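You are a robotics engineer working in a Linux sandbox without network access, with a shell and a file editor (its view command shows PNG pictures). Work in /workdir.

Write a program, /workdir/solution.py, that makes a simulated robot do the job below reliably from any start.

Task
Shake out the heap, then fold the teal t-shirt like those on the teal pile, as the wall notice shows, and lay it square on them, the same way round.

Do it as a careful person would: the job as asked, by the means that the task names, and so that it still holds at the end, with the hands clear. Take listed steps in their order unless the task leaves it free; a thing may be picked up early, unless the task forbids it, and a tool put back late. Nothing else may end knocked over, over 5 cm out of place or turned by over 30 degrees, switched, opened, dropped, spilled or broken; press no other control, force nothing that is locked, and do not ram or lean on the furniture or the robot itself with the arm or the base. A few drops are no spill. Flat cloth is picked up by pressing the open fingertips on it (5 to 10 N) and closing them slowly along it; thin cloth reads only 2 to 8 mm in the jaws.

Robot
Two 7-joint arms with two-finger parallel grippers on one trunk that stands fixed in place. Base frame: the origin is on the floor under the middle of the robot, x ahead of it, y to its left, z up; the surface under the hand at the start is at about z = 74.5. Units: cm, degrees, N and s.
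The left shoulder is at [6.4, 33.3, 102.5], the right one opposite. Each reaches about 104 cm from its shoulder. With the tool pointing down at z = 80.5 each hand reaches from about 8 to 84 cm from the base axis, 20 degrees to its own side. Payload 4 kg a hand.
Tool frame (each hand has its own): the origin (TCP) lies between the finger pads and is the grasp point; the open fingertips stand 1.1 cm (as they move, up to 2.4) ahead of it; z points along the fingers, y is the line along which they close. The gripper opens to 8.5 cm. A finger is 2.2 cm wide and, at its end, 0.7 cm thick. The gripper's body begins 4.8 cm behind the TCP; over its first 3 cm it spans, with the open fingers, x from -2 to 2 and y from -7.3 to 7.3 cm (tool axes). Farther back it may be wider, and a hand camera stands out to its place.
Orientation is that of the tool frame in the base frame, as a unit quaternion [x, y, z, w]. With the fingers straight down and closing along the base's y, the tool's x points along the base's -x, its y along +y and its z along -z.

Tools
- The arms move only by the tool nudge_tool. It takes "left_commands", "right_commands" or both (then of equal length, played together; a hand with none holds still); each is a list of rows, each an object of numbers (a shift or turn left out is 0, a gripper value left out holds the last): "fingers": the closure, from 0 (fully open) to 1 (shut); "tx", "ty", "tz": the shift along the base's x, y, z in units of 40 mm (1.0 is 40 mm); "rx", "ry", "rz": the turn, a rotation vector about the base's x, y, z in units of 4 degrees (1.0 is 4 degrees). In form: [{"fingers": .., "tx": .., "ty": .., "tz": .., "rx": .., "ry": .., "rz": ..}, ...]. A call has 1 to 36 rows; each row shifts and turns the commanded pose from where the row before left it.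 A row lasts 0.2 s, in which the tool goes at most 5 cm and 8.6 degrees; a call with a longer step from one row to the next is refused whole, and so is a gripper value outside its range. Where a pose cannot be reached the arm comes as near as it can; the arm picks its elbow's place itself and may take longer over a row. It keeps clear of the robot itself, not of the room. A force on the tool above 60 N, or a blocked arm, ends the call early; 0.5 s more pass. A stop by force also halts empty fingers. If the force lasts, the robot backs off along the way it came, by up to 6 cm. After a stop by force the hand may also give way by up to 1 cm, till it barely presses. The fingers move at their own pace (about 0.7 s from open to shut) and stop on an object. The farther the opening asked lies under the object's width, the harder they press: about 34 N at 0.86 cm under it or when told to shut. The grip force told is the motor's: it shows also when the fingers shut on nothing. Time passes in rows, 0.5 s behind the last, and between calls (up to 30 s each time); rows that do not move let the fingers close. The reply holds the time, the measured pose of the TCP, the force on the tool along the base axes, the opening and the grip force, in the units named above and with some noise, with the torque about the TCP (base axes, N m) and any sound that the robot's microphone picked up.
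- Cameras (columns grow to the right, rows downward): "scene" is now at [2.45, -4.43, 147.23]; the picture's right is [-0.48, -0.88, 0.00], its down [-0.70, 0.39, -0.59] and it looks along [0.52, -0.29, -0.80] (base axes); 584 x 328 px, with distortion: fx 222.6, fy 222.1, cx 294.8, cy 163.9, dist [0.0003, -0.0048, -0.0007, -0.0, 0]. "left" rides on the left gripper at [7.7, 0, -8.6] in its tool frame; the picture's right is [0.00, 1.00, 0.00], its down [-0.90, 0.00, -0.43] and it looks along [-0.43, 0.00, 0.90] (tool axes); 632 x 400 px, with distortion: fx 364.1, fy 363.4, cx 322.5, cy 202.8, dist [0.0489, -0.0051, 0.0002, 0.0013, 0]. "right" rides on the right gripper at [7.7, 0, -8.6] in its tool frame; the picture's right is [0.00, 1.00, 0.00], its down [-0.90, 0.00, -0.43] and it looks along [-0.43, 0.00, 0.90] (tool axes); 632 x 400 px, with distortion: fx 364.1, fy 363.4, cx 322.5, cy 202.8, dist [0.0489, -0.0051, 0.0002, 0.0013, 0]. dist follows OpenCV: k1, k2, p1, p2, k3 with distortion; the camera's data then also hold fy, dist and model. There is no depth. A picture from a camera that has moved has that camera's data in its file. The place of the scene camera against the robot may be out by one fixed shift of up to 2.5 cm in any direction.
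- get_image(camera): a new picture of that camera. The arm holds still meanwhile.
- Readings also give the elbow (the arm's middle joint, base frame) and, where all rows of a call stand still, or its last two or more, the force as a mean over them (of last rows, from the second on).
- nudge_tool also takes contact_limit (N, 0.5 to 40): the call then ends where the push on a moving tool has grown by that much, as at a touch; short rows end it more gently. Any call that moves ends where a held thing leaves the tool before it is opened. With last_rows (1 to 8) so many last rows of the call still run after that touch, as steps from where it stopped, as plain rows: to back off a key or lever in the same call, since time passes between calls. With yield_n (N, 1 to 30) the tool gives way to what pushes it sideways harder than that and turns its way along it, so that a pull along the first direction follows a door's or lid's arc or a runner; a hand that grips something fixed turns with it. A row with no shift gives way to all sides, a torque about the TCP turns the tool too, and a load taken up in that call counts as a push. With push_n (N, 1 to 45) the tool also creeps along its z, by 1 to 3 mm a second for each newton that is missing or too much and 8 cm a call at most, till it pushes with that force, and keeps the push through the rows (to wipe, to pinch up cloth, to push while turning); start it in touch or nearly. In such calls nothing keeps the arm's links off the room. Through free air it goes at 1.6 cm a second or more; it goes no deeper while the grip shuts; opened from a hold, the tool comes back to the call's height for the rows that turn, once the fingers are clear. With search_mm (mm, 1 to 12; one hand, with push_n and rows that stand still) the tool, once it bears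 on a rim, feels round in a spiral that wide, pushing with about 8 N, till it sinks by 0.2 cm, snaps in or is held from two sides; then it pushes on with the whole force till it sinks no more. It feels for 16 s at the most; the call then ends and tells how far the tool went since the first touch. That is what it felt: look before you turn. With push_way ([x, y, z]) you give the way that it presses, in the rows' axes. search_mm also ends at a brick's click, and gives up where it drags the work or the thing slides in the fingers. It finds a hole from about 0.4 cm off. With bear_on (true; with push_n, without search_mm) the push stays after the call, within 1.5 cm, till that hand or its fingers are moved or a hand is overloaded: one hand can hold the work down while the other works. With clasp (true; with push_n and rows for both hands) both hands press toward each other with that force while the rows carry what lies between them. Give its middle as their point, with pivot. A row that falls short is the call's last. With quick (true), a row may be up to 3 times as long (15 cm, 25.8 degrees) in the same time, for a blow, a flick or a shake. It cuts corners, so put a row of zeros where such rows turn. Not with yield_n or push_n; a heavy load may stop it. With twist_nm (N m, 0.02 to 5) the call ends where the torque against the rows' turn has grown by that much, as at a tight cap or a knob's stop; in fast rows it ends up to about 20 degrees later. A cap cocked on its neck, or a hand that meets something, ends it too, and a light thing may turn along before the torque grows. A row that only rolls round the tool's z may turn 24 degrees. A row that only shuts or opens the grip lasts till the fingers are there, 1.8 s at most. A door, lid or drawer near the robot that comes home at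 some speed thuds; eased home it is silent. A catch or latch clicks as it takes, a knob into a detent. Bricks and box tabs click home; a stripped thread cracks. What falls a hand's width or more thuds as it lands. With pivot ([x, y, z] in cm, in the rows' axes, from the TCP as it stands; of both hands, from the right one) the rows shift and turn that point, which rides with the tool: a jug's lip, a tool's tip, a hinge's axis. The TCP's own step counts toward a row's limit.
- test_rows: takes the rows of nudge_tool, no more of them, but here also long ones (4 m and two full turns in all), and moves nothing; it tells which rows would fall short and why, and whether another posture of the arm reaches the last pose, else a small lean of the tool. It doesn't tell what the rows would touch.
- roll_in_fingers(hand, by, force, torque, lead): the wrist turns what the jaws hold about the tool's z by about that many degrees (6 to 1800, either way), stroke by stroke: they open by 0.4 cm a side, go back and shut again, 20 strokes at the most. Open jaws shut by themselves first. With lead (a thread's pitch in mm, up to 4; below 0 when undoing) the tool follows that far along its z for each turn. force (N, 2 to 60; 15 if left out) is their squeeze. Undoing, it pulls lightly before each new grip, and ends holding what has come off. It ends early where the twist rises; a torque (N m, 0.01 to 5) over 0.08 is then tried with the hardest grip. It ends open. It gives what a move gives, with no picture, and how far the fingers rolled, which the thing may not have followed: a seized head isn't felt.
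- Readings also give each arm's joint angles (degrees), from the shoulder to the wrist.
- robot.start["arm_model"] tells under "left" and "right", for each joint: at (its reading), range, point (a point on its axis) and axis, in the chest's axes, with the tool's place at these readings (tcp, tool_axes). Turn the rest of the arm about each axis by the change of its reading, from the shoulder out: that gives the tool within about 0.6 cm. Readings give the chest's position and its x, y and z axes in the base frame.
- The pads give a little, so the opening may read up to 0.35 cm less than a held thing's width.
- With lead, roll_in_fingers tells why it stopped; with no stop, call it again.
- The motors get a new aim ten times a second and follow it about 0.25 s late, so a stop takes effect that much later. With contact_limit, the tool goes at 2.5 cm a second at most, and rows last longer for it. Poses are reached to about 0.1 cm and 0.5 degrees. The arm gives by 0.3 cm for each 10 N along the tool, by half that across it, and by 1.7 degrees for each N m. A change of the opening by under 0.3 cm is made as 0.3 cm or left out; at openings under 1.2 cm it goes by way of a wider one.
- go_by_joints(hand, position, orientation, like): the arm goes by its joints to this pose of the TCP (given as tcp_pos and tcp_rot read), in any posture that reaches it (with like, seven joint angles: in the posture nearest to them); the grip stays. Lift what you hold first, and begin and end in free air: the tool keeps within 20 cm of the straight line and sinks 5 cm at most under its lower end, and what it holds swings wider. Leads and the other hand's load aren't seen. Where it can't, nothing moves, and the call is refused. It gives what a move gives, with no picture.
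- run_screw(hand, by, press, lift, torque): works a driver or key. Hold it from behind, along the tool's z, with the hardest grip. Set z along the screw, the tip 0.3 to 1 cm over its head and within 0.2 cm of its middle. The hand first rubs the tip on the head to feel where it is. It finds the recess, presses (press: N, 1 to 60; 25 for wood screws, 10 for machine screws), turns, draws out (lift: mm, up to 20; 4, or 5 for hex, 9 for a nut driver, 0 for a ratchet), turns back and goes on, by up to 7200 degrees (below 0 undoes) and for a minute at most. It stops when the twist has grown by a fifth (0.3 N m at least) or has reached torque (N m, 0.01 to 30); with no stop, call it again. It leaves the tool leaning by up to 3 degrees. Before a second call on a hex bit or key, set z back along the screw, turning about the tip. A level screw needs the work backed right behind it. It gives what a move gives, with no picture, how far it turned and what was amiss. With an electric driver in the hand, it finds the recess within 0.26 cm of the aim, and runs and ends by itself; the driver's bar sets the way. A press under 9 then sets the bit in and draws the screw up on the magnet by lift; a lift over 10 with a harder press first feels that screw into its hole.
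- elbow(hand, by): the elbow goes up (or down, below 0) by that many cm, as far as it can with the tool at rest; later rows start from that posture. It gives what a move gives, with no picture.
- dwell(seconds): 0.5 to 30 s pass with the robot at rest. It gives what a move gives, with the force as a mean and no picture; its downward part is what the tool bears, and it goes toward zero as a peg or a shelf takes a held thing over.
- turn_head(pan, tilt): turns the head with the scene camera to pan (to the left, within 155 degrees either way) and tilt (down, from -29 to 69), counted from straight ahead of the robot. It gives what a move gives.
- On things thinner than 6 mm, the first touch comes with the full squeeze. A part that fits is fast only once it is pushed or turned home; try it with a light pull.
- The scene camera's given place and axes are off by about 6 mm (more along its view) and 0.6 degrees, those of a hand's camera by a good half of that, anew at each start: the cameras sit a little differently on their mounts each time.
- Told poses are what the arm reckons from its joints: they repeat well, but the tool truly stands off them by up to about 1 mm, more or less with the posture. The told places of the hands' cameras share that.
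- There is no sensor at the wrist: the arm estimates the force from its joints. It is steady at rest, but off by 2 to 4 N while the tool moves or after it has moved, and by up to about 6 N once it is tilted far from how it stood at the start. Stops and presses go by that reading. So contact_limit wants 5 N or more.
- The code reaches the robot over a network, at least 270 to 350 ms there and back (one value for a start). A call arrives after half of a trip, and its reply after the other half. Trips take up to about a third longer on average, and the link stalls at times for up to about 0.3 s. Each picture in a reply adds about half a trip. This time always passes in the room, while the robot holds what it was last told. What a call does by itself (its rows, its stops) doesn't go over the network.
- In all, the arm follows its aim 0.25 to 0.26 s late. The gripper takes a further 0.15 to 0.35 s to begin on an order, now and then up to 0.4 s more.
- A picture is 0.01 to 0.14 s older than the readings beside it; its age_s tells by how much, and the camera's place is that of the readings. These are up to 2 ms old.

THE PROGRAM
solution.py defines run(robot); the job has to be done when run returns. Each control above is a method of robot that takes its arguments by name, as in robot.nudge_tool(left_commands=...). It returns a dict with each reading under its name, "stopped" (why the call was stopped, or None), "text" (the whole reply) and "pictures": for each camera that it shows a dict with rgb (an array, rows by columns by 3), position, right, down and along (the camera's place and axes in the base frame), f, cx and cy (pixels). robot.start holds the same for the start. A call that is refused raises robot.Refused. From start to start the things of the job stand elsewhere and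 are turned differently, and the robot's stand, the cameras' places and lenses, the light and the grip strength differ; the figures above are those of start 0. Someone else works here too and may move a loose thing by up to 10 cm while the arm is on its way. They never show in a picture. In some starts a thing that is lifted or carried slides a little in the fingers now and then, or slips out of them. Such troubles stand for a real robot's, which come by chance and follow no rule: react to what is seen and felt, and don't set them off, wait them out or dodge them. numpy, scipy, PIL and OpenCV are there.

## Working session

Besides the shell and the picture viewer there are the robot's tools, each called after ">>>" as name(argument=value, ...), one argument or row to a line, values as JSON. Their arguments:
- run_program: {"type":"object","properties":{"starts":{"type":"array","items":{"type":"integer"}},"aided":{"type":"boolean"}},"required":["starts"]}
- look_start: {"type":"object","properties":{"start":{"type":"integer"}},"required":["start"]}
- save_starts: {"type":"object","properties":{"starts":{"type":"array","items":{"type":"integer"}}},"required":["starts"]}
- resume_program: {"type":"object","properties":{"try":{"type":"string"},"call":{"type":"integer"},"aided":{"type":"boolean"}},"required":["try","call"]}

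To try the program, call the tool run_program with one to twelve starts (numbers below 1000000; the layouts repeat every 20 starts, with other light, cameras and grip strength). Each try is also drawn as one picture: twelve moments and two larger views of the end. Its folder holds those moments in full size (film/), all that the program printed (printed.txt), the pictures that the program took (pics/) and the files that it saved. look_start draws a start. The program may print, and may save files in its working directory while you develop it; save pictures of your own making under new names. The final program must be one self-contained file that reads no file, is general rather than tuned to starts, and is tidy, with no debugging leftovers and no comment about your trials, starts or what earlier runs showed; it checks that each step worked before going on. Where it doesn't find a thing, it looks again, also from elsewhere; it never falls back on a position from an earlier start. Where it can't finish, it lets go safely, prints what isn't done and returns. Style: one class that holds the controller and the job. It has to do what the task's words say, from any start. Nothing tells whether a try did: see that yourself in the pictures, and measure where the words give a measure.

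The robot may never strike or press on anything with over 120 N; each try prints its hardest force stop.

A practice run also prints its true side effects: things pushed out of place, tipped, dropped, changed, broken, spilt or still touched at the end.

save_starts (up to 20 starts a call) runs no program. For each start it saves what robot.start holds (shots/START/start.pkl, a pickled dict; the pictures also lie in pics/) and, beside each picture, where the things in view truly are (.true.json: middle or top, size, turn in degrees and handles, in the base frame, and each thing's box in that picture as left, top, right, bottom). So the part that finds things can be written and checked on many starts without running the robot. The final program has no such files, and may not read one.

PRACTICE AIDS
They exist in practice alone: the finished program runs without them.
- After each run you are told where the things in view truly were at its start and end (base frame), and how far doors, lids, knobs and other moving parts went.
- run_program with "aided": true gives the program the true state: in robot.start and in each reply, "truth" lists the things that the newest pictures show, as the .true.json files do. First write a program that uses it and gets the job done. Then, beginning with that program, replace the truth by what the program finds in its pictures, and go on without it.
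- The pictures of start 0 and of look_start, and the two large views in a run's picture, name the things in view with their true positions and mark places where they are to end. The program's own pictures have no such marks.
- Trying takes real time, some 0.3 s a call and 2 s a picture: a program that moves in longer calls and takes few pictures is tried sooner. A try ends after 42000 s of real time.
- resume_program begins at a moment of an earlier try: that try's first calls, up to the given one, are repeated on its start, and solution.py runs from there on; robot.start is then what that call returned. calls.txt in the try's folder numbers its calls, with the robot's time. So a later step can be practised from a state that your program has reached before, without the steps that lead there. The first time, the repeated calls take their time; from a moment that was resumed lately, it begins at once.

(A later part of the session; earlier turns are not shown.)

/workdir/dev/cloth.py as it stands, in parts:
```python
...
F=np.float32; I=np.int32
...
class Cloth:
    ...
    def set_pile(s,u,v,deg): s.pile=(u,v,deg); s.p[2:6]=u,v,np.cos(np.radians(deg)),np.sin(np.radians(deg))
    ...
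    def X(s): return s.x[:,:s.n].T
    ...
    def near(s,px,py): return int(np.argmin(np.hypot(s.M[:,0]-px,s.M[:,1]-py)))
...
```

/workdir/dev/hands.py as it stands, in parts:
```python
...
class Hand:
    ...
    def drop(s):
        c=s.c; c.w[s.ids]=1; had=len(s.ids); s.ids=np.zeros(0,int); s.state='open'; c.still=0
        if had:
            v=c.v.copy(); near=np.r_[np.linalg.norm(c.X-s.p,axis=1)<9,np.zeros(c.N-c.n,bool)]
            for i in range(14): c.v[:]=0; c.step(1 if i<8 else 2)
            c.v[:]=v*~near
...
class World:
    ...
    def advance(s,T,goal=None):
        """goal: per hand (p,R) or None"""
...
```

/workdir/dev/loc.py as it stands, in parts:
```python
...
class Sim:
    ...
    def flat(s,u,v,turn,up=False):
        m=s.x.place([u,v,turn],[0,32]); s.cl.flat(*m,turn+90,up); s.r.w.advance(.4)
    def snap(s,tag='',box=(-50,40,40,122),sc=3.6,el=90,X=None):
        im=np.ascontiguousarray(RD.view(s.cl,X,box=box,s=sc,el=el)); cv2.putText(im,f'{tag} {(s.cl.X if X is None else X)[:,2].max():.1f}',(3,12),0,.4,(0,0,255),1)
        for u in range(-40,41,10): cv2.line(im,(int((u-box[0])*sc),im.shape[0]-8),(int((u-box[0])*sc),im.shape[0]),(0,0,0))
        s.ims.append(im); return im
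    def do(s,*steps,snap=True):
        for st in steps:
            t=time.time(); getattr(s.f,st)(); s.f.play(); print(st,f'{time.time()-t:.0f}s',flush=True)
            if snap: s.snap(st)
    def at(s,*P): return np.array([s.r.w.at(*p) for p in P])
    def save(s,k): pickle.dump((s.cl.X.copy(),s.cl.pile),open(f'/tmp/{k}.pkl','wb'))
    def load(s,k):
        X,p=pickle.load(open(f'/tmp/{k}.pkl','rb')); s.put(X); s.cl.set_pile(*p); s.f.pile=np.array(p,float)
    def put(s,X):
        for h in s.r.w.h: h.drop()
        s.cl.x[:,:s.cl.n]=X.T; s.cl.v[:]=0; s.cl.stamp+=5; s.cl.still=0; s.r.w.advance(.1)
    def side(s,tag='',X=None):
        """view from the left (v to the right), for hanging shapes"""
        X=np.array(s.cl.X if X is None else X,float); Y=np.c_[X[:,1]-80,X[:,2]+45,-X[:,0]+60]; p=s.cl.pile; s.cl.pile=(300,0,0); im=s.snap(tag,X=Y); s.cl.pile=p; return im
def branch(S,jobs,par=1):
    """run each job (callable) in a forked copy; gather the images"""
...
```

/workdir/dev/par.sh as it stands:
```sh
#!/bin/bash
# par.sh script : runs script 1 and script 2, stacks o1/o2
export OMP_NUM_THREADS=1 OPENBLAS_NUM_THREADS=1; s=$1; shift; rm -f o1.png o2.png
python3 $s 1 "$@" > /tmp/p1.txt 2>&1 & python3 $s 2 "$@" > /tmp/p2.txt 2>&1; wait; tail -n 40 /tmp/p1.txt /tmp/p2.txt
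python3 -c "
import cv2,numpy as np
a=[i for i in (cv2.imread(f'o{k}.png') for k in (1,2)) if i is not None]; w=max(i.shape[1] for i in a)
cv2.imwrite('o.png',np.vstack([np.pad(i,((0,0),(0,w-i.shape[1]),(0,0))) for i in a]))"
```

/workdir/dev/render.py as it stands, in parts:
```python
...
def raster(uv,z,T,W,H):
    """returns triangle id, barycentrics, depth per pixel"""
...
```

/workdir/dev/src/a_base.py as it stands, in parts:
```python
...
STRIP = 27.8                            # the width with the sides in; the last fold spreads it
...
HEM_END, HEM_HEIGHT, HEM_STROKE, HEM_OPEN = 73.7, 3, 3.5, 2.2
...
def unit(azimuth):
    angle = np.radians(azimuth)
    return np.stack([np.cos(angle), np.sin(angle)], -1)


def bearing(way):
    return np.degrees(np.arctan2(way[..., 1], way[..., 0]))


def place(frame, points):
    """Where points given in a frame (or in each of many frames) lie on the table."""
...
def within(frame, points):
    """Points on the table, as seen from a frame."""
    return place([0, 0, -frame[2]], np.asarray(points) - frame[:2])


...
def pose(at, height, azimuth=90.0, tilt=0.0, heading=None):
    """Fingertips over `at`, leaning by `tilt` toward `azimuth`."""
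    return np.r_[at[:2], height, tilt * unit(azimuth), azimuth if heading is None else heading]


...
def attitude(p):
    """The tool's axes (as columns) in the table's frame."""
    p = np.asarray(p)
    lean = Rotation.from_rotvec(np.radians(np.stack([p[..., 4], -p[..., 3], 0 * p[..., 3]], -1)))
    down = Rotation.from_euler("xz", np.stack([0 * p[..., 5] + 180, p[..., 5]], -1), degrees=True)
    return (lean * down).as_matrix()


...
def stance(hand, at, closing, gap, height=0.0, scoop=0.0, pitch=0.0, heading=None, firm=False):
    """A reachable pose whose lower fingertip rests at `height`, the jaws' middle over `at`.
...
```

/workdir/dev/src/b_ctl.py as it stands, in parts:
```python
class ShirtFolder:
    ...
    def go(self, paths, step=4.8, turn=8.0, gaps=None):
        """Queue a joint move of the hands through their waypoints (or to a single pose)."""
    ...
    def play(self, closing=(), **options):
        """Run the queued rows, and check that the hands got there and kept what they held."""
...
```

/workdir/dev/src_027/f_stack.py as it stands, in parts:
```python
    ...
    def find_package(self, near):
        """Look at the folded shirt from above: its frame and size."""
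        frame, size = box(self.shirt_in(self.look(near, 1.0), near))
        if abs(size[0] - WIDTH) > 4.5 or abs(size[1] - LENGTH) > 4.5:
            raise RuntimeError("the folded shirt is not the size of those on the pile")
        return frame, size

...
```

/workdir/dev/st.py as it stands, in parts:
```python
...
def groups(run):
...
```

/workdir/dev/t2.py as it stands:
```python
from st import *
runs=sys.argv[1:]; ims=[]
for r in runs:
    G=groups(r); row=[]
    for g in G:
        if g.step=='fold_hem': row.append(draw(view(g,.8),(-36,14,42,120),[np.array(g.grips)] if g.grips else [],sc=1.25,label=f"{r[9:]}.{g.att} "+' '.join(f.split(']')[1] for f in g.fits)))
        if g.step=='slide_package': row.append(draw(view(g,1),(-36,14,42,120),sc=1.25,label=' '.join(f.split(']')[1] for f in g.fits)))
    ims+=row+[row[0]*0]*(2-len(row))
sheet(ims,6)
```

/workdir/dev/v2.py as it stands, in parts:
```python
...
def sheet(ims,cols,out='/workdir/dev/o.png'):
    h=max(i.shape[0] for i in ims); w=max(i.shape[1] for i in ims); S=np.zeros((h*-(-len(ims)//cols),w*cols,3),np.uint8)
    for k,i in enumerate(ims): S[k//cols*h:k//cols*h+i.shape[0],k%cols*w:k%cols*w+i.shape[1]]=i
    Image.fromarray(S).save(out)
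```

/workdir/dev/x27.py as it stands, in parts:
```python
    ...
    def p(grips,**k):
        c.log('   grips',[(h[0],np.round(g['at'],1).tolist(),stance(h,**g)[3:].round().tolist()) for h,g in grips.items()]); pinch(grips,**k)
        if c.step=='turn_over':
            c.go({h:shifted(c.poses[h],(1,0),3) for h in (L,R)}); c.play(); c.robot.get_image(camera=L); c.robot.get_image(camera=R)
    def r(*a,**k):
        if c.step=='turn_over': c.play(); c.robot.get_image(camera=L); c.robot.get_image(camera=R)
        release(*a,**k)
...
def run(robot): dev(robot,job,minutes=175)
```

View /workdir/dev/o.png

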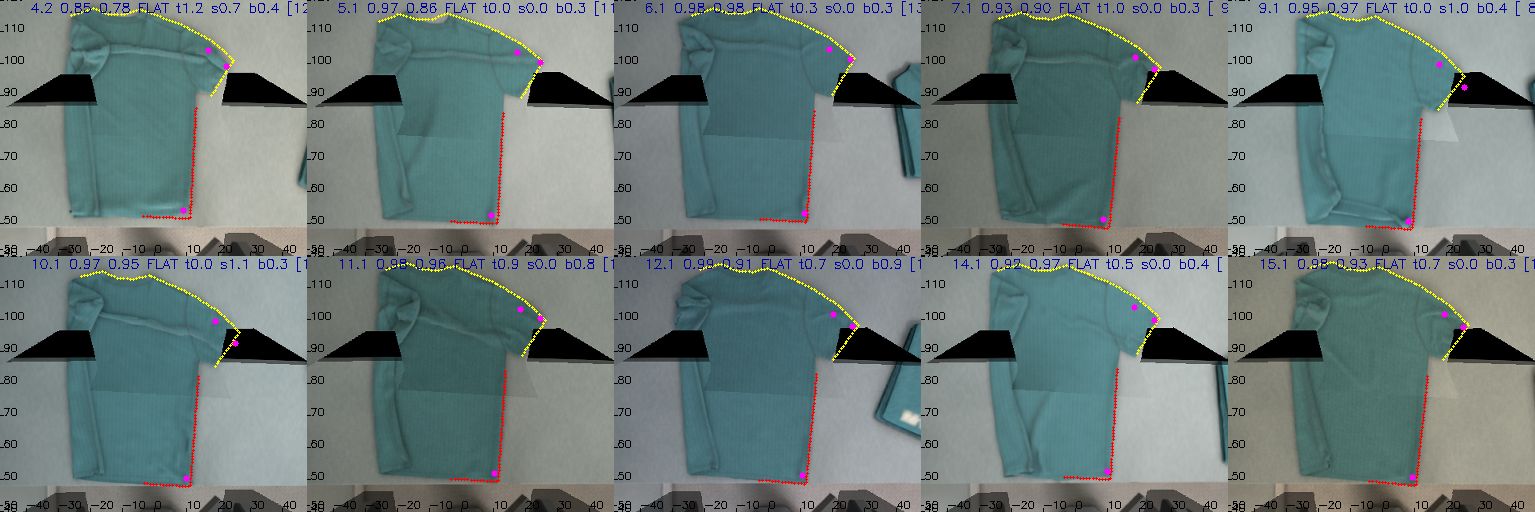

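```bash
cd /workdir/dev; python3 - <<'EOF'
from st import *
import subprocess
rs=[f'027_start{n}' for n in (4,5,9,11,14) if any(g.step=='check_stack' for g in groups(f'027_start{n}'))]; print(rs)
subprocess.run(['python3','hm.py']+rs)
EOF
grep -A14 "== turn_over" /workdir/runs/027_start5/log.txt | sed -E 's/ q[-0-9,]+//g; s/ +/ /g' | cut -c1-250; grep -A12 "== check_stack" /workdir/runs/027_start5/log.txt | sed -E 's/ q[-0-9,]+//g; s/ +/ /g' | cut -c1-250; grep -h "^{'SIDE" /workdir/runs/027_start{4,5,9,11,14}/log.txt | cut -c1-400
```

```text
['027_start4', '027_start5', '027_start9']
== turn_over
#60[203.1|5981] look<turn_over(7) R[-21.7 65.4 51.1] F[0 2 0] g8.49
#61 pic right
 grips [('l', [-33.4, 56.9], [13.0, 28.0, 103.0]), ('r', [-35.6, 76.3], [13.0, 28.0, 103.0])]
#62[207.4|6037] pinch<turn_over(14) L[-33.7 58. 1.1] F[ 1 -1 9] g5.52 R[-35.8 77.3 1.1] F[-3 2 5] g5.55
#63[208.5|6104] bear<pinch(1) R[-35.8 77.3 0.4] F[-4 0 6] g5.74
#64[209.6|6175] bear<pinch(1) R[-35.6 77.2 0.1] F[-4 3 6] g5.77
#65[210.6|6253] bear<pinch(1) R[-35.6 77.2 -0.1] F[-2 3 9] g5.83
#66[212.8|6440] pinch<turn_over(6) L[-33.3 57.8 2.3] F[1 2 0] g0.65 R[-35.4 77.2 1. ] F[-2 -1 3] g0.93
#67[214.6|6600] turn_over<attempt(1) L[-32.4 58. 5.8] F[0 1 1] g0.59 R[-34.7 77.3 4.4] F[-1 0 -2] g0.78
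#68 pic left shirt [[-12.7, 82.6, 2.3], [-27.6, 77.9, 0.8], [-34.3, 79.7, 5.7], [-30.0, 71.4, 1.3]] neck [-23.3 87.9 0.2] open 0.29 top 8.5
#69 pic right
#70[220.8|7140] turn_over<attempt(17) L[22.3 65.3 10.6] F[1 2 0] g0.59 R[19.5 84.7 10.6] F[ 2 3 -1] g0.71
#71 pic left shirt [[-4.7, 80.0, 4.6], [10.2, 76.8, 4.1], [20.1, 87.7, 10.3], [16.1, 78.0, 5.7]] neck [ 5.7 89. 4.1] open 0.26 top 13.4 pile [10.5 76.7 11. ] [10.3 76.8 9. ]
#72 pic right
== check_stack
#73[228.6|7449] look<check_stack(25) L[-33.9 38. 15.9] F[0 1 1] g2.01 R[10.5 70.2 50.9] F[-1 2 -2] g8.53
#74 pic right shirt [[-4.7, 80.0, 4.6], [10.2, 76.8, 4.1], [23.5, 88.5, 7.1], [16.0, 78.2, 5.1]] neck [ 5.6 88.9 4.1] open 0.3 top 9.8
#75[233.1] joints right like[-46. 3. -18. 64. 18. 92. -23.] q[-54. 4. -26. 64. 5. 91. -14.] None
#76[235.0|7472] attempt(4) R[20.3 70.3 39.1] F[-1 2 -1] g8.53
#77 pic right shirt [[-4.7, 80.0, 4.6], [10.2, 76.8, 4.1], [23.5, 88.5, 7.1], [16.0, 78.2, 5.1]] neck [ 5.6 88.9 4.1] open 0.3 top 9.8 pile [10.5 76.7 11. ] [10.3 76.8 9. ]
#78[237.6|7480] attempt(5) R[ 0.3 70.3 39. ] F[1 1 0] g8.53
#79 pic right
#80 pic scene
== return_pile
#81[240.4|7489] look<find_pile(4) R[10.3 70.3 51. ] F[-3 2 -1] g8.53
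#82 pic right shirt [[-4.7, 80.0, 4.6], [10.2, 76.8, 4.1], [23.5, 88.5, 7.1], [16.0, 78.2, 5.1]] neck [ 5.6 88.9 4.1] open 0.3 top 9.8
 fit find_pile [ 8.9 75.2 15.9] 0.61
{'SIDE_Z': (2.2, 3.0), 'SIDE_STROKE': 4.5, 'SIDE_OPEN': 2.2, 'TIP_BITE': 0, 'HEM_END': 73.7, 'HEM_HEIGHT': 3, 'HEM_STROKE': 3.5, 'HEM_OPEN': 2.2, 'FLIP_NEAR': 6, 'FLIP_SWEEP': 0, 'FLIP_INSET': 4, 'FLIP_HEIGHT': 10.5, 'FLIP_STROKE': 4, 'FLIP_OPEN': 2, 'FLIP_GRIP': {'left': (5, 2.1, 8), 'right': (5, 2.1, 8)}}
{'SIDE_Z': (1.6, 2.4), 'SIDE_STROKE': 4.5, 'SIDE_OPEN': 1.6, 'TIP_BITE': 1.2, 'HEM_END': 73.7, 'HEM_HEIGHT': 3, 'HEM_STROKE': 3.5, 'HEM_OPEN': 2.2, 'FLIP_NEAR': 6, 'FLIP_SWEEP': 0, 'FLIP_INSET': 4, 'FLIP_HEIGHT': 10.5, 'FLIP_STROKE': 4, 'FLIP_OPEN': 2, 'FLIP_GRIP': {'left': (5.5, 2.35, 18), 'right': (5.5, 2.35, 18)}}
{'SIDE_Z': (2.2, 3.0), 'SIDE_STROKE': 4.5, 'SIDE_OPEN': 2.2, 'TIP_BITE': 0.9, 'HEM_END': 73.5, 'HEM_HEIGHT': 5, 'HEM_STROKE': 3, 'HEM_OPEN': 2.2, 'FLIP_NEAR': 4, 'FLIP_SWEEP': 0, 'FLIP_INSET': 2.5, 'FLIP_HEIGHT': 6.8, 'FLIP_STROKE': 5.5, 'FLIP_OPEN': 2, 'FLIP_GRIP': {'left': (5.5, 2.35, 18), 'right': (5.5, 2.35, 18)}}
{'SIDE_Z': (1.6, 2.4), 'SIDE_STROKE': 4.5, 'SIDE_OPEN': 1.6, 'TIP_BITE': 1.2, 'HEM_END': 73.5, 'HEM_HEIGHT': 5, 'HEM_STROKE': 3, 'HEM_OPEN': 2.2, 'FLIP_NEAR': 4, 'FLIP_SWEEP': 2, 'FLIP_INSET': 2.5, 'FLIP_HEIGHT': 6.8, 'FLIP_STROKE': 5.5, 'FLIP_OPEN': 2, 'FLIP_GRIP': {'left': (5, 1.5, 12), 'right': (5, 1.5, 12)}}
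{'SIDE_Z': (1.6, 2.4), 'SIDE_STROKE': 4.5, 'SIDE_OPEN': 1.6, 'TIP_BITE': 1.2, 'HEM_END': 73, 'HEM_HEIGHT': 7, 'HEM_STROKE': 2.5, 'HEM_OPEN': 3, 'FLIP_NEAR': 2.2, 'FLIP_SWEEP': 0, 'FLIP_INSET': 3, 'FLIP_HEIGHT': 8, 'FLIP_STROKE': 5, 'FLIP_OPEN': 2, 'FLIP_GRIP': {'left': (4.5, 3.15, 2), 'right': (4.5, 3.15, 2)}}
```

View /workdir/dev/o.png

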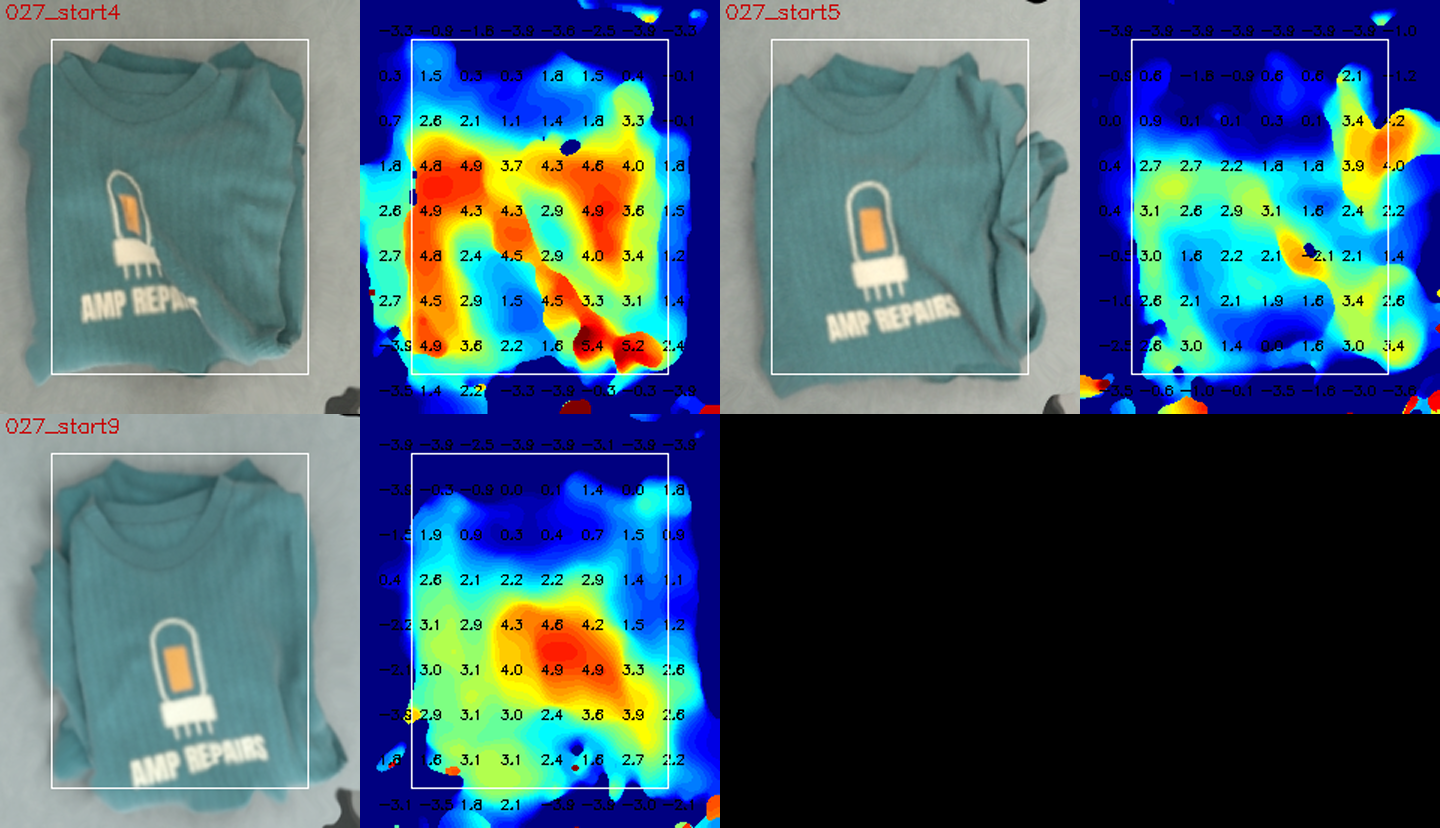

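```bash
cd /workdir/dev
cat > l8.py <<'EOF'
from loc import *
k=int(sys.argv[1])
S=Sim(Lb=(1.7,2.0)[k-1],over=dict(HEM_END=70.5,STRIP=28.8)); x=S.x; f=S.f; L,R=x.L,x.R
S.flat(0,52,-4); f.go({R:x.pose((-12,90),30,95,30),L:x.PARKED}); f.play()
S.do('fold_sides'); S.save(f'st{k}'); S.do('fold_hem'); S.save(f'pk{k}'); print(f.find_package(np.array([-10,66.])),S.at((0,0),(0,64),(13,0),(-13,0)))
RD.sheet(S.ims,2,f'o{k}.png')
EOF
time ./par.sh l8.py; cat mock.py | head -70
```

```text
==> /tmp/p1.txt <==
    clear (9.9, 2.8, 0.7, 3)
    clear (7.4, 1.9, 0.2, 11)
    clear (7.3, 1.9, 0.2, 5)
    clear (8.1, 1.9, 0.2, 0)
fold_sides 18s
fold_hem 13s
(array([-10.1,  63.8,   0.5]), array([30. , 34.2])) [[ -7.1  70.    2.2]
 [ -7.5  79.8   0.1]
 [-17.5  76.4   3.2]
 [ -1.4  74.7   1.5]]

==> /tmp/p2.txt <==
    clear (9.9, 2.8, 0.7, 3)
    clear (7.4, 1.9, 0.2, 11)
    clear (7.2, 1.9, 0.2, 5)
    clear (8.1, 1.9, 0.2, 0)
fold_sides 21s
fold_hem 23s
(array([-9.3, 63.9, -2. ]), array([31.7, 34.3])) [[ -6.9  76.4   0.6]
 [ -7.1  79.8   0.1]
 [-19.3  77.    2.6]
 [  0.8  75.7   1.9]]
import sys,os,importlib.util,pickle
sys.path.insert(0,'/workdir/dev')
from kin import *
class Mock:
    class Refused(Exception): pass
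    def __init__(s,n):
        s.start=pickle.load(open(f'/workdir/shots/{n%20}/start.pkl','rb')); s.arm={h:Arm(s.start,h) for h in('left','right')}
        s.q={h:s.arm[h].q0.copy() for h in s.arm}; s.t=0; s.gap={h:8.5 for h in s.arm}; s.note=''
    def rep(s):
        r={'t':s.t,'stopped':None,'text':s.note,'pictures':{}}; s.note=''; s.t+=.4
        for h,a in s.arm.items():
            p,R,P,_=a.fk(s.q[h]); r.update({h+'_tcp_pos':p,h+'_tcp_rot':Rot.from_matrix(R).as_quat(),h+'_ft_force':np.zeros(3),h+'_finger_gap':s.gap[h],h+'_joint angles':s.q[h],h+'_elbow':P[3]})
        return r
    def nudge_tool(s,left_commands=None,right_commands=None,quick=False,**kw):
        C={h:r for h,r in (('left',left_commands),('right',right_commands)) if r}; n=len(next(iter(C.values()))); assert n<=36; cur={h:s.arm[h].fk(s.q[h])[:2] for h in C}; s.clear=(99,); s.j6=[999,-999]; s.dq=0
        for i in range(n):
            for h in C:
                r=C[h][i]; p,R=cur[h]
                d=4*np.array([r.get(k,0) for k in('tx','ty','tz')]); w=4*np.array([r.get(k,0) for k in('rx','ry','rz')]); k=3 if quick else 1
                if np.linalg.norm(d)>5*k or np.linalg.norm(w)>8.6*k: raise s.Refused(f'long row {h} {i} {d} {w}')
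                p=p+d; R=Rot.from_rotvec(np.radians(w)).as_matrix()@R; cur[h]=p,R; q0=s.q[h]
                s.q[h],e,er,_=s.arm[h].ik(p,R,s.q[h],n=12,up=.02); s.dq=max(s.dq,np.abs(s.q[h]-q0).max()); s.j6=[min(s.j6[0],s.q[h][5]),max(s.j6[1],s.q[h][5])]
                if e>.5 or er>2: s.note+=f'{h} out of reach row {i} {e:.1f} {er:.1f}\n'
                if 'fingers' in r: s.gap[h]=max(.4,8.5*(1-r['fingers']))
            s.clear=min(s.clear,(*map(float,clearance(s.arm,s.q['left'],s.q['right'])),i))
            if s.note: break
        s.t+=.2*n+.5; return s.rep()
    def go_by_joints(s,hand,position,orientation,like=None):
        s.q[hand],e,er,_=s.arm[hand].ik(np.array(position),Rot.from_quat(orientation).as_matrix(),like,up=0); assert e<.3; s.t+=3; return s.rep()
    def turn_head(s,pan,tilt): s.t+=1.5; return s.rep()
    def dwell(s,seconds): s.t+=seconds; return s.rep()
    def get_image(s,camera): s.t+=.5; return {'pictures':{camera:s.start['pictures']['scene']}}
if __name__=='__main__':
    os.environ['START']=sys.argv[1]
    sp=importlib.util.spec_from_file_location('sol','/workdir/solution.py'); m=importlib.util.module_from_spec(sp); sp.loader.exec_module(m); m.run(Mock(int(sys.argv[1])))
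    if os.path.exists('/workdir/dev/batch.t0'): os.remove('/workdir/dev/batch.t0')
real	0m50.903s
user	1m28.081s
sys	0m0.614s
```

View /workdir/dev/o.png

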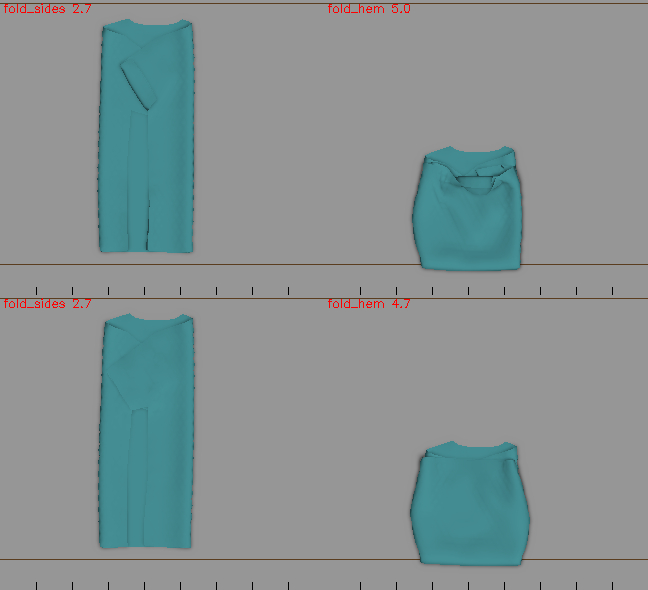

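```bash
cd /workdir/dev; python3 t2.py 027_start{4,5,9,11,14}; python3 -c "
from PIL import Image; i=Image.open('/workdir/dev/o.png'); print(i.size)"
```

```text
(1500, 780)
```

View /workdir/dev/o.png

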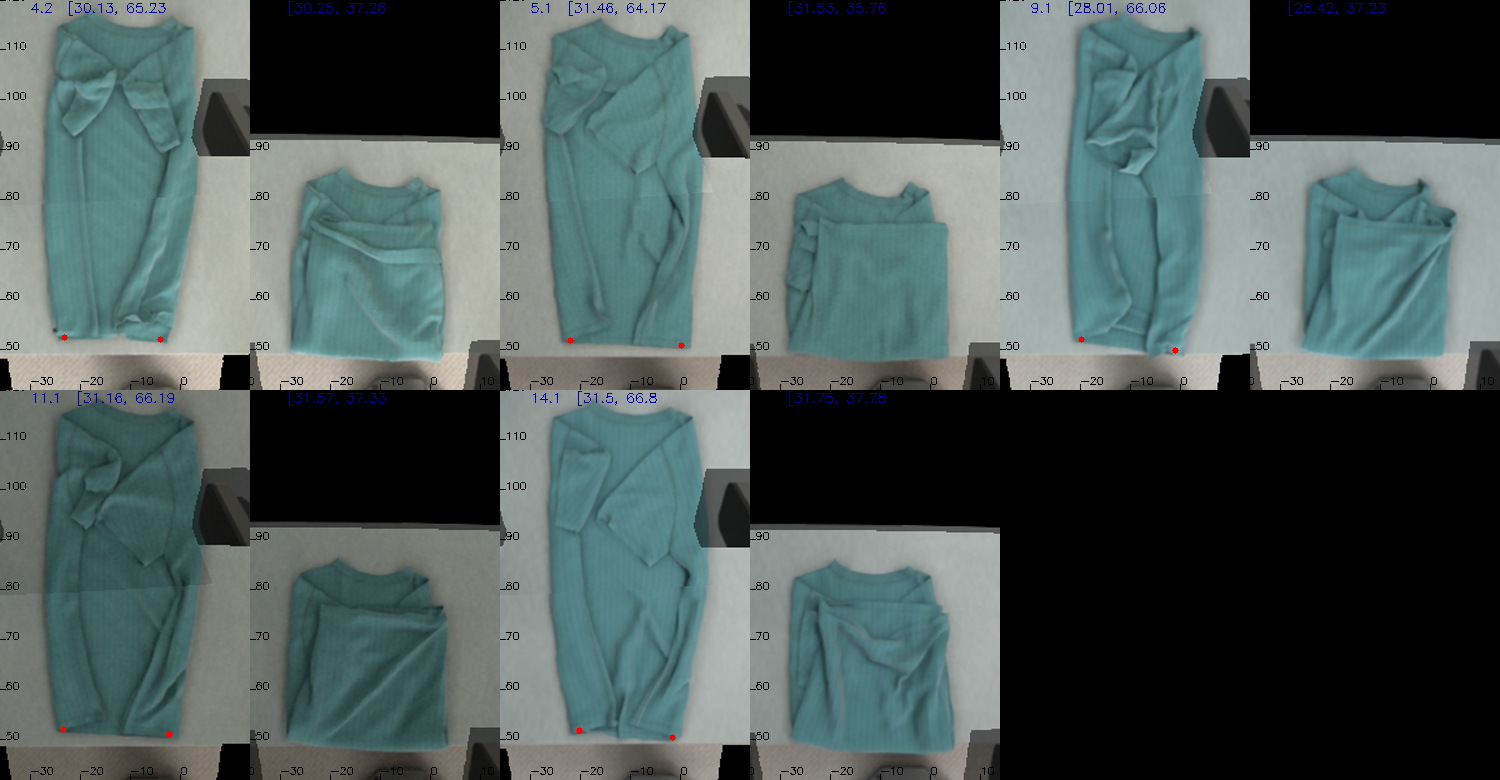

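```bash
cd /workdir/dev; cat > fl.py <<'EOF'
"""flip studies"""
from loc import *
from scipy.spatial.transform import Rotation as Rot
def package(k,F,Lb):
    S=Sim(Lb=Lb); x=S.x; X,_=pickle.load(open('/tmp/st2.pkl','rb')); M=S.cl.M; X=X.astype(float)
    a,b=X[S.cl.near(0,0),:2],X[S.cl.near(0,64),:2]; fr=np.r_[a,x.bearing(b-a)-90]; P=x.within(fr,X[:,:2]); z=X[:,2].copy()
    P[:,0]-=(P[:,0].max()+P[:,0].min())/2; P[:,0]*=1.0
    R0=2.75; yf=32.2; s=yf-P[:,1]; arc=np.pi*1.6; th=np.clip(s/arc,0,1)*np.pi; r=R0-z
    y=np.where(s>0,yf-r*np.sin(th)+np.maximum(s-arc,0),P[:,1]); z=np.where(s>0,R0-r*np.cos(th),z)
    P[:,1]=y-(y.max()+y.min())/2; S.put(np.c_[x.place(F,P),z]); S.r.w.advance(1.5); return S
def stats(S,fr,tag):
    x=S.x; X=S.cl.X.astype(float); M=S.cl.M; P=x.within(fr,X[:,:2]); top=(M[:,1]>33); bot=~top
    def ext(m,lo,hi): q=P[m&(P[:,1]>lo)&(P[:,1]<hi),0]; return f'{q.min():.1f},{q.max():.1f}' if len(q) else '-'
    print(tag,'near',ext(top,-16,-10),'|',ext(bot,-16,-10),' mid',ext(top,2,8),'|',ext(bot,2,8),' far',ext(top,11,16),f' y {P[:,1].min():.1f},{P[:,1].max():.1f} hem {P[S.cl.near(0,0),1]:.1f} neck {P[S.cl.near(0,64),0]:.1f} z {X[:,2].max()-3.9:.1f}',flush=True)
def close(S,fr,tag,base=3.9):
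    x=S.x; X=S.cl.X.astype(float); p=S.cl.pile; Y=np.c_[x.within(fr,X[:,:2])+[0,75],X[:,2]]; S.cl.pile=(0,75,0) if base else (300,0,0)
    S.snap(tag,box=(-21,21,52,98),sc=5.5,X=Y)
    W,H=S.ims[-1].shape[1],S.ims[-1].shape[0]; tid,B,D=RD.raster(np.c_[(Y[:,0]+21)*5.5,(98-Y[:,1])*5.5],250-Y[:,2],S.cl.T,W,H)
    S.ims.append(cv2.applyColorMap(np.clip((250-D-base)/6*255,0,255).astype(np.uint8).reshape(H,W),cv2.COLORMAP_JET)); S.cl.pile=p
    cv2.rectangle(S.ims[-1],(int(6.7*5.5),int(5*5.5)),(int(35.3*5.5),int(41*5.5)),(255,255,255))
def direct(S,paths,n=None):
    """drive hands without kinematics: paths = {0/1: [(tips, axes)]}"""
    w=S.r.w
    for i in range(len(next(iter(paths.values())))):
        w.advance(.22,[(paths[h][i][0]-2.4*paths[h][i][1][:,2],paths[h][i][1]) if h in paths else None for h in (0,1)])
EOF
cat > l9.py <<'EOF'
from fl import *
k=int(sys.argv[1]); F=np.array([-22.5,72.5,9]); S=package(k,F,(1.7,2.0)[k-1]); x=S.x; f=S.f; L,R=x.L,x.R
stats(S,F,'pk'); close(S,F,'pk',0)
P=x.within(F,S.cl.X[:,:2]); w=np.ptp(P[:,0]); size=np.array([w,np.ptp(P[:,1])]); pile=np.r_[x.place(F,[(w+28.6)/2+2.2,0]),F[2]]; S.cl.set_pile(*pile); f.pile=pile
U=np.r_[x.unit(F[2]),0]; V=np.r_[x.unit(F[2]+90),0]
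def flip(tag,Ly=4,Ry=23,rotL=0,rotR=53,Lmode='side',inset=2.5,hend=6.8,top=19,bite=2.35,gap=5.5,tilt=30):
    def j():
        W=S.r.w; st={}
        for i,(hand,y) in enumerate(((L,Ly),(R,Ry))):
            if hand==L and Lmode=='end':
                at=x.place(F,[-w/2+y,-size[1]/2+1.6]); ax=x.attitude(np.r_[0,0,0,tilt*x.unit(F[2]+90),F[2]+180]); g=5; tips=np.r_[at,(g/2+.7)*abs(ax[2,1])]
            else:
                g=gap; p=x.stance(hand,x.place(F,[-w/2+bite,y-size[1]/2]),F[2],gap,scoop=18,pitch=25,firm=True); tips,ax=p[:3],x.attitude(p)
            h=W.h[i]; h.drop(); h.gap=h.aim=g; h.R=ax; h.p=tips-2.4*ax[:,2]-[0,0,.4]; h.aim=0; st[i]=tips+[0,0,1.5],ax
        W.advance(1.2); paths={}
        for i,y in enumerate((Ly,Ry)):
            tips,ax=st[i]; M=S.cl.M[W.h[i].ids,:2]
            end=np.r_[x.place(pile,[14.3-y,-18+2.5] if i==0 and Lmode=='end' else [14.3-inset,y-size[1]/2]),hend]
            sh=np.interp(np.linspace(0,1,20),[0,.13,.3,.58,.76,1],[0,.1,.27,.6,.8,1]); z=np.interp(sh,[0,.1,.27,.6,.8,1],[tips[2],9,top-2,top,top,hend]); paths[i]=[]
            for s,zz in zip(sh,z):
                if i==0 and Lmode=='end':
                    zz-=(y-2.5)*np.sin(np.pi*s)*.8; A=x.attitude(np.r_[0,0,0,(tilt+15*s)*x.unit(F[2]+90-rotL*s),F[2]+180-rotL*s-180*np.interp(s,[0,.1,.27,.6,.8,1],[0,.12,.33,.6,.72,1])])
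                else: A=Rot.from_rotvec(V*np.radians((rotL,rotR)[i])*s).as_matrix()@ax
                paths[i].append((np.r_[(tips+s*(end-tips))[:2],zz],A))
        direct(S,paths); W.advance(.5)
        for h in W.h: h.aim=3
        W.advance(1.5); stats(S,pile,tag); close(S,pile,tag)
    return j
J=[flip('027'),flip('R85',rotR=85),flip('both85',rotL=85,rotR=85),flip('end',Ly=3,Lmode='end',rotR=85),flip('end yaw',Ly=3,Lmode='end',rotR=85,rotL=30)]
RD.sheet(S.ims+branch(S,J),6,f'o{k}.png')
EOF
time ./par.sh l9.py
```

```text
==> /tmp/p1.txt <==
pk near -12.6,13.4 | -12.6,13.3  mid -12.6,13.6 | -13.6,12.6  far -12.0,13.5  y -18.7,15.2 hem 9.1 neck 2.5 z 2.2
027 near 6.6,34.2 | 9.2,35.1  mid 6.1,19.2 | 9.5,24.6  far -  y -19.5,10.8 hem 5.3 neck 8.3 z 5.0
R85 near 5.2,32.8 | 8.1,33.6  mid 5.1,18.2 | 8.2,23.9  far -  y -20.5,9.9 hem 5.3 neck 7.3 z 4.8
both85 near 7.5,34.4 | 10.2,35.9  mid 6.9,20.4 | 10.5,25.9  far -  y -21.1,9.2 hem 5.6 neck 9.4 z 4.7
end near 3.3,30.2 | 7.5,32.7  mid 4.8,16.6 | 7.1,21.3  far -  y -20.5,10.1 hem 2.4 neck 5.9 z 5.6
end yaw near 3.8,29.9 | 6.6,31.7  mid 4.8,17.4 | 6.0,21.6  far -  y -20.3,10.2 hem 3.0 neck 6.1 z 5.6

==> /tmp/p2.txt <==
pk near -12.6,13.5 | -12.6,13.5  mid -12.6,13.6 | -13.6,12.5  far -11.9,13.5  y -19.0,14.9 hem 9.0 neck 2.5 z 1.8
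027 near 4.2,31.2 | 8.7,34.2  mid 5.7,17.5 | 8.7,22.6  far -  y -21.0,9.7 hem 3.9 neck 6.8 z 4.8
R85 near 2.9,30.5 | 7.9,33.0  mid 4.6,17.7 | 8.4,23.8  far -  y -20.6,10.0 hem 5.4 neck 5.6 z 5.1
both85 near 6.8,34.3 | 10.9,36.4  mid 6.9,20.0 | 11.0,26.4  far -  y -20.9,8.9 hem 6.1 neck 9.3 z 4.6
end near 2.4,29.7 | 7.7,32.6  mid 4.3,16.7 | 7.0,21.7  far -  y -20.4,9.5 hem 5.1 neck 5.2 z 5.4
end yaw near 2.1,29.1 | 6.9,32.2  mid 4.0,16.8 | 6.2,21.1  far -  y -20.3,9.6 hem 5.5 neck 4.9 z 5.2
real	4m11.059s
user	7m59.034s
sys	0m0.810s
```

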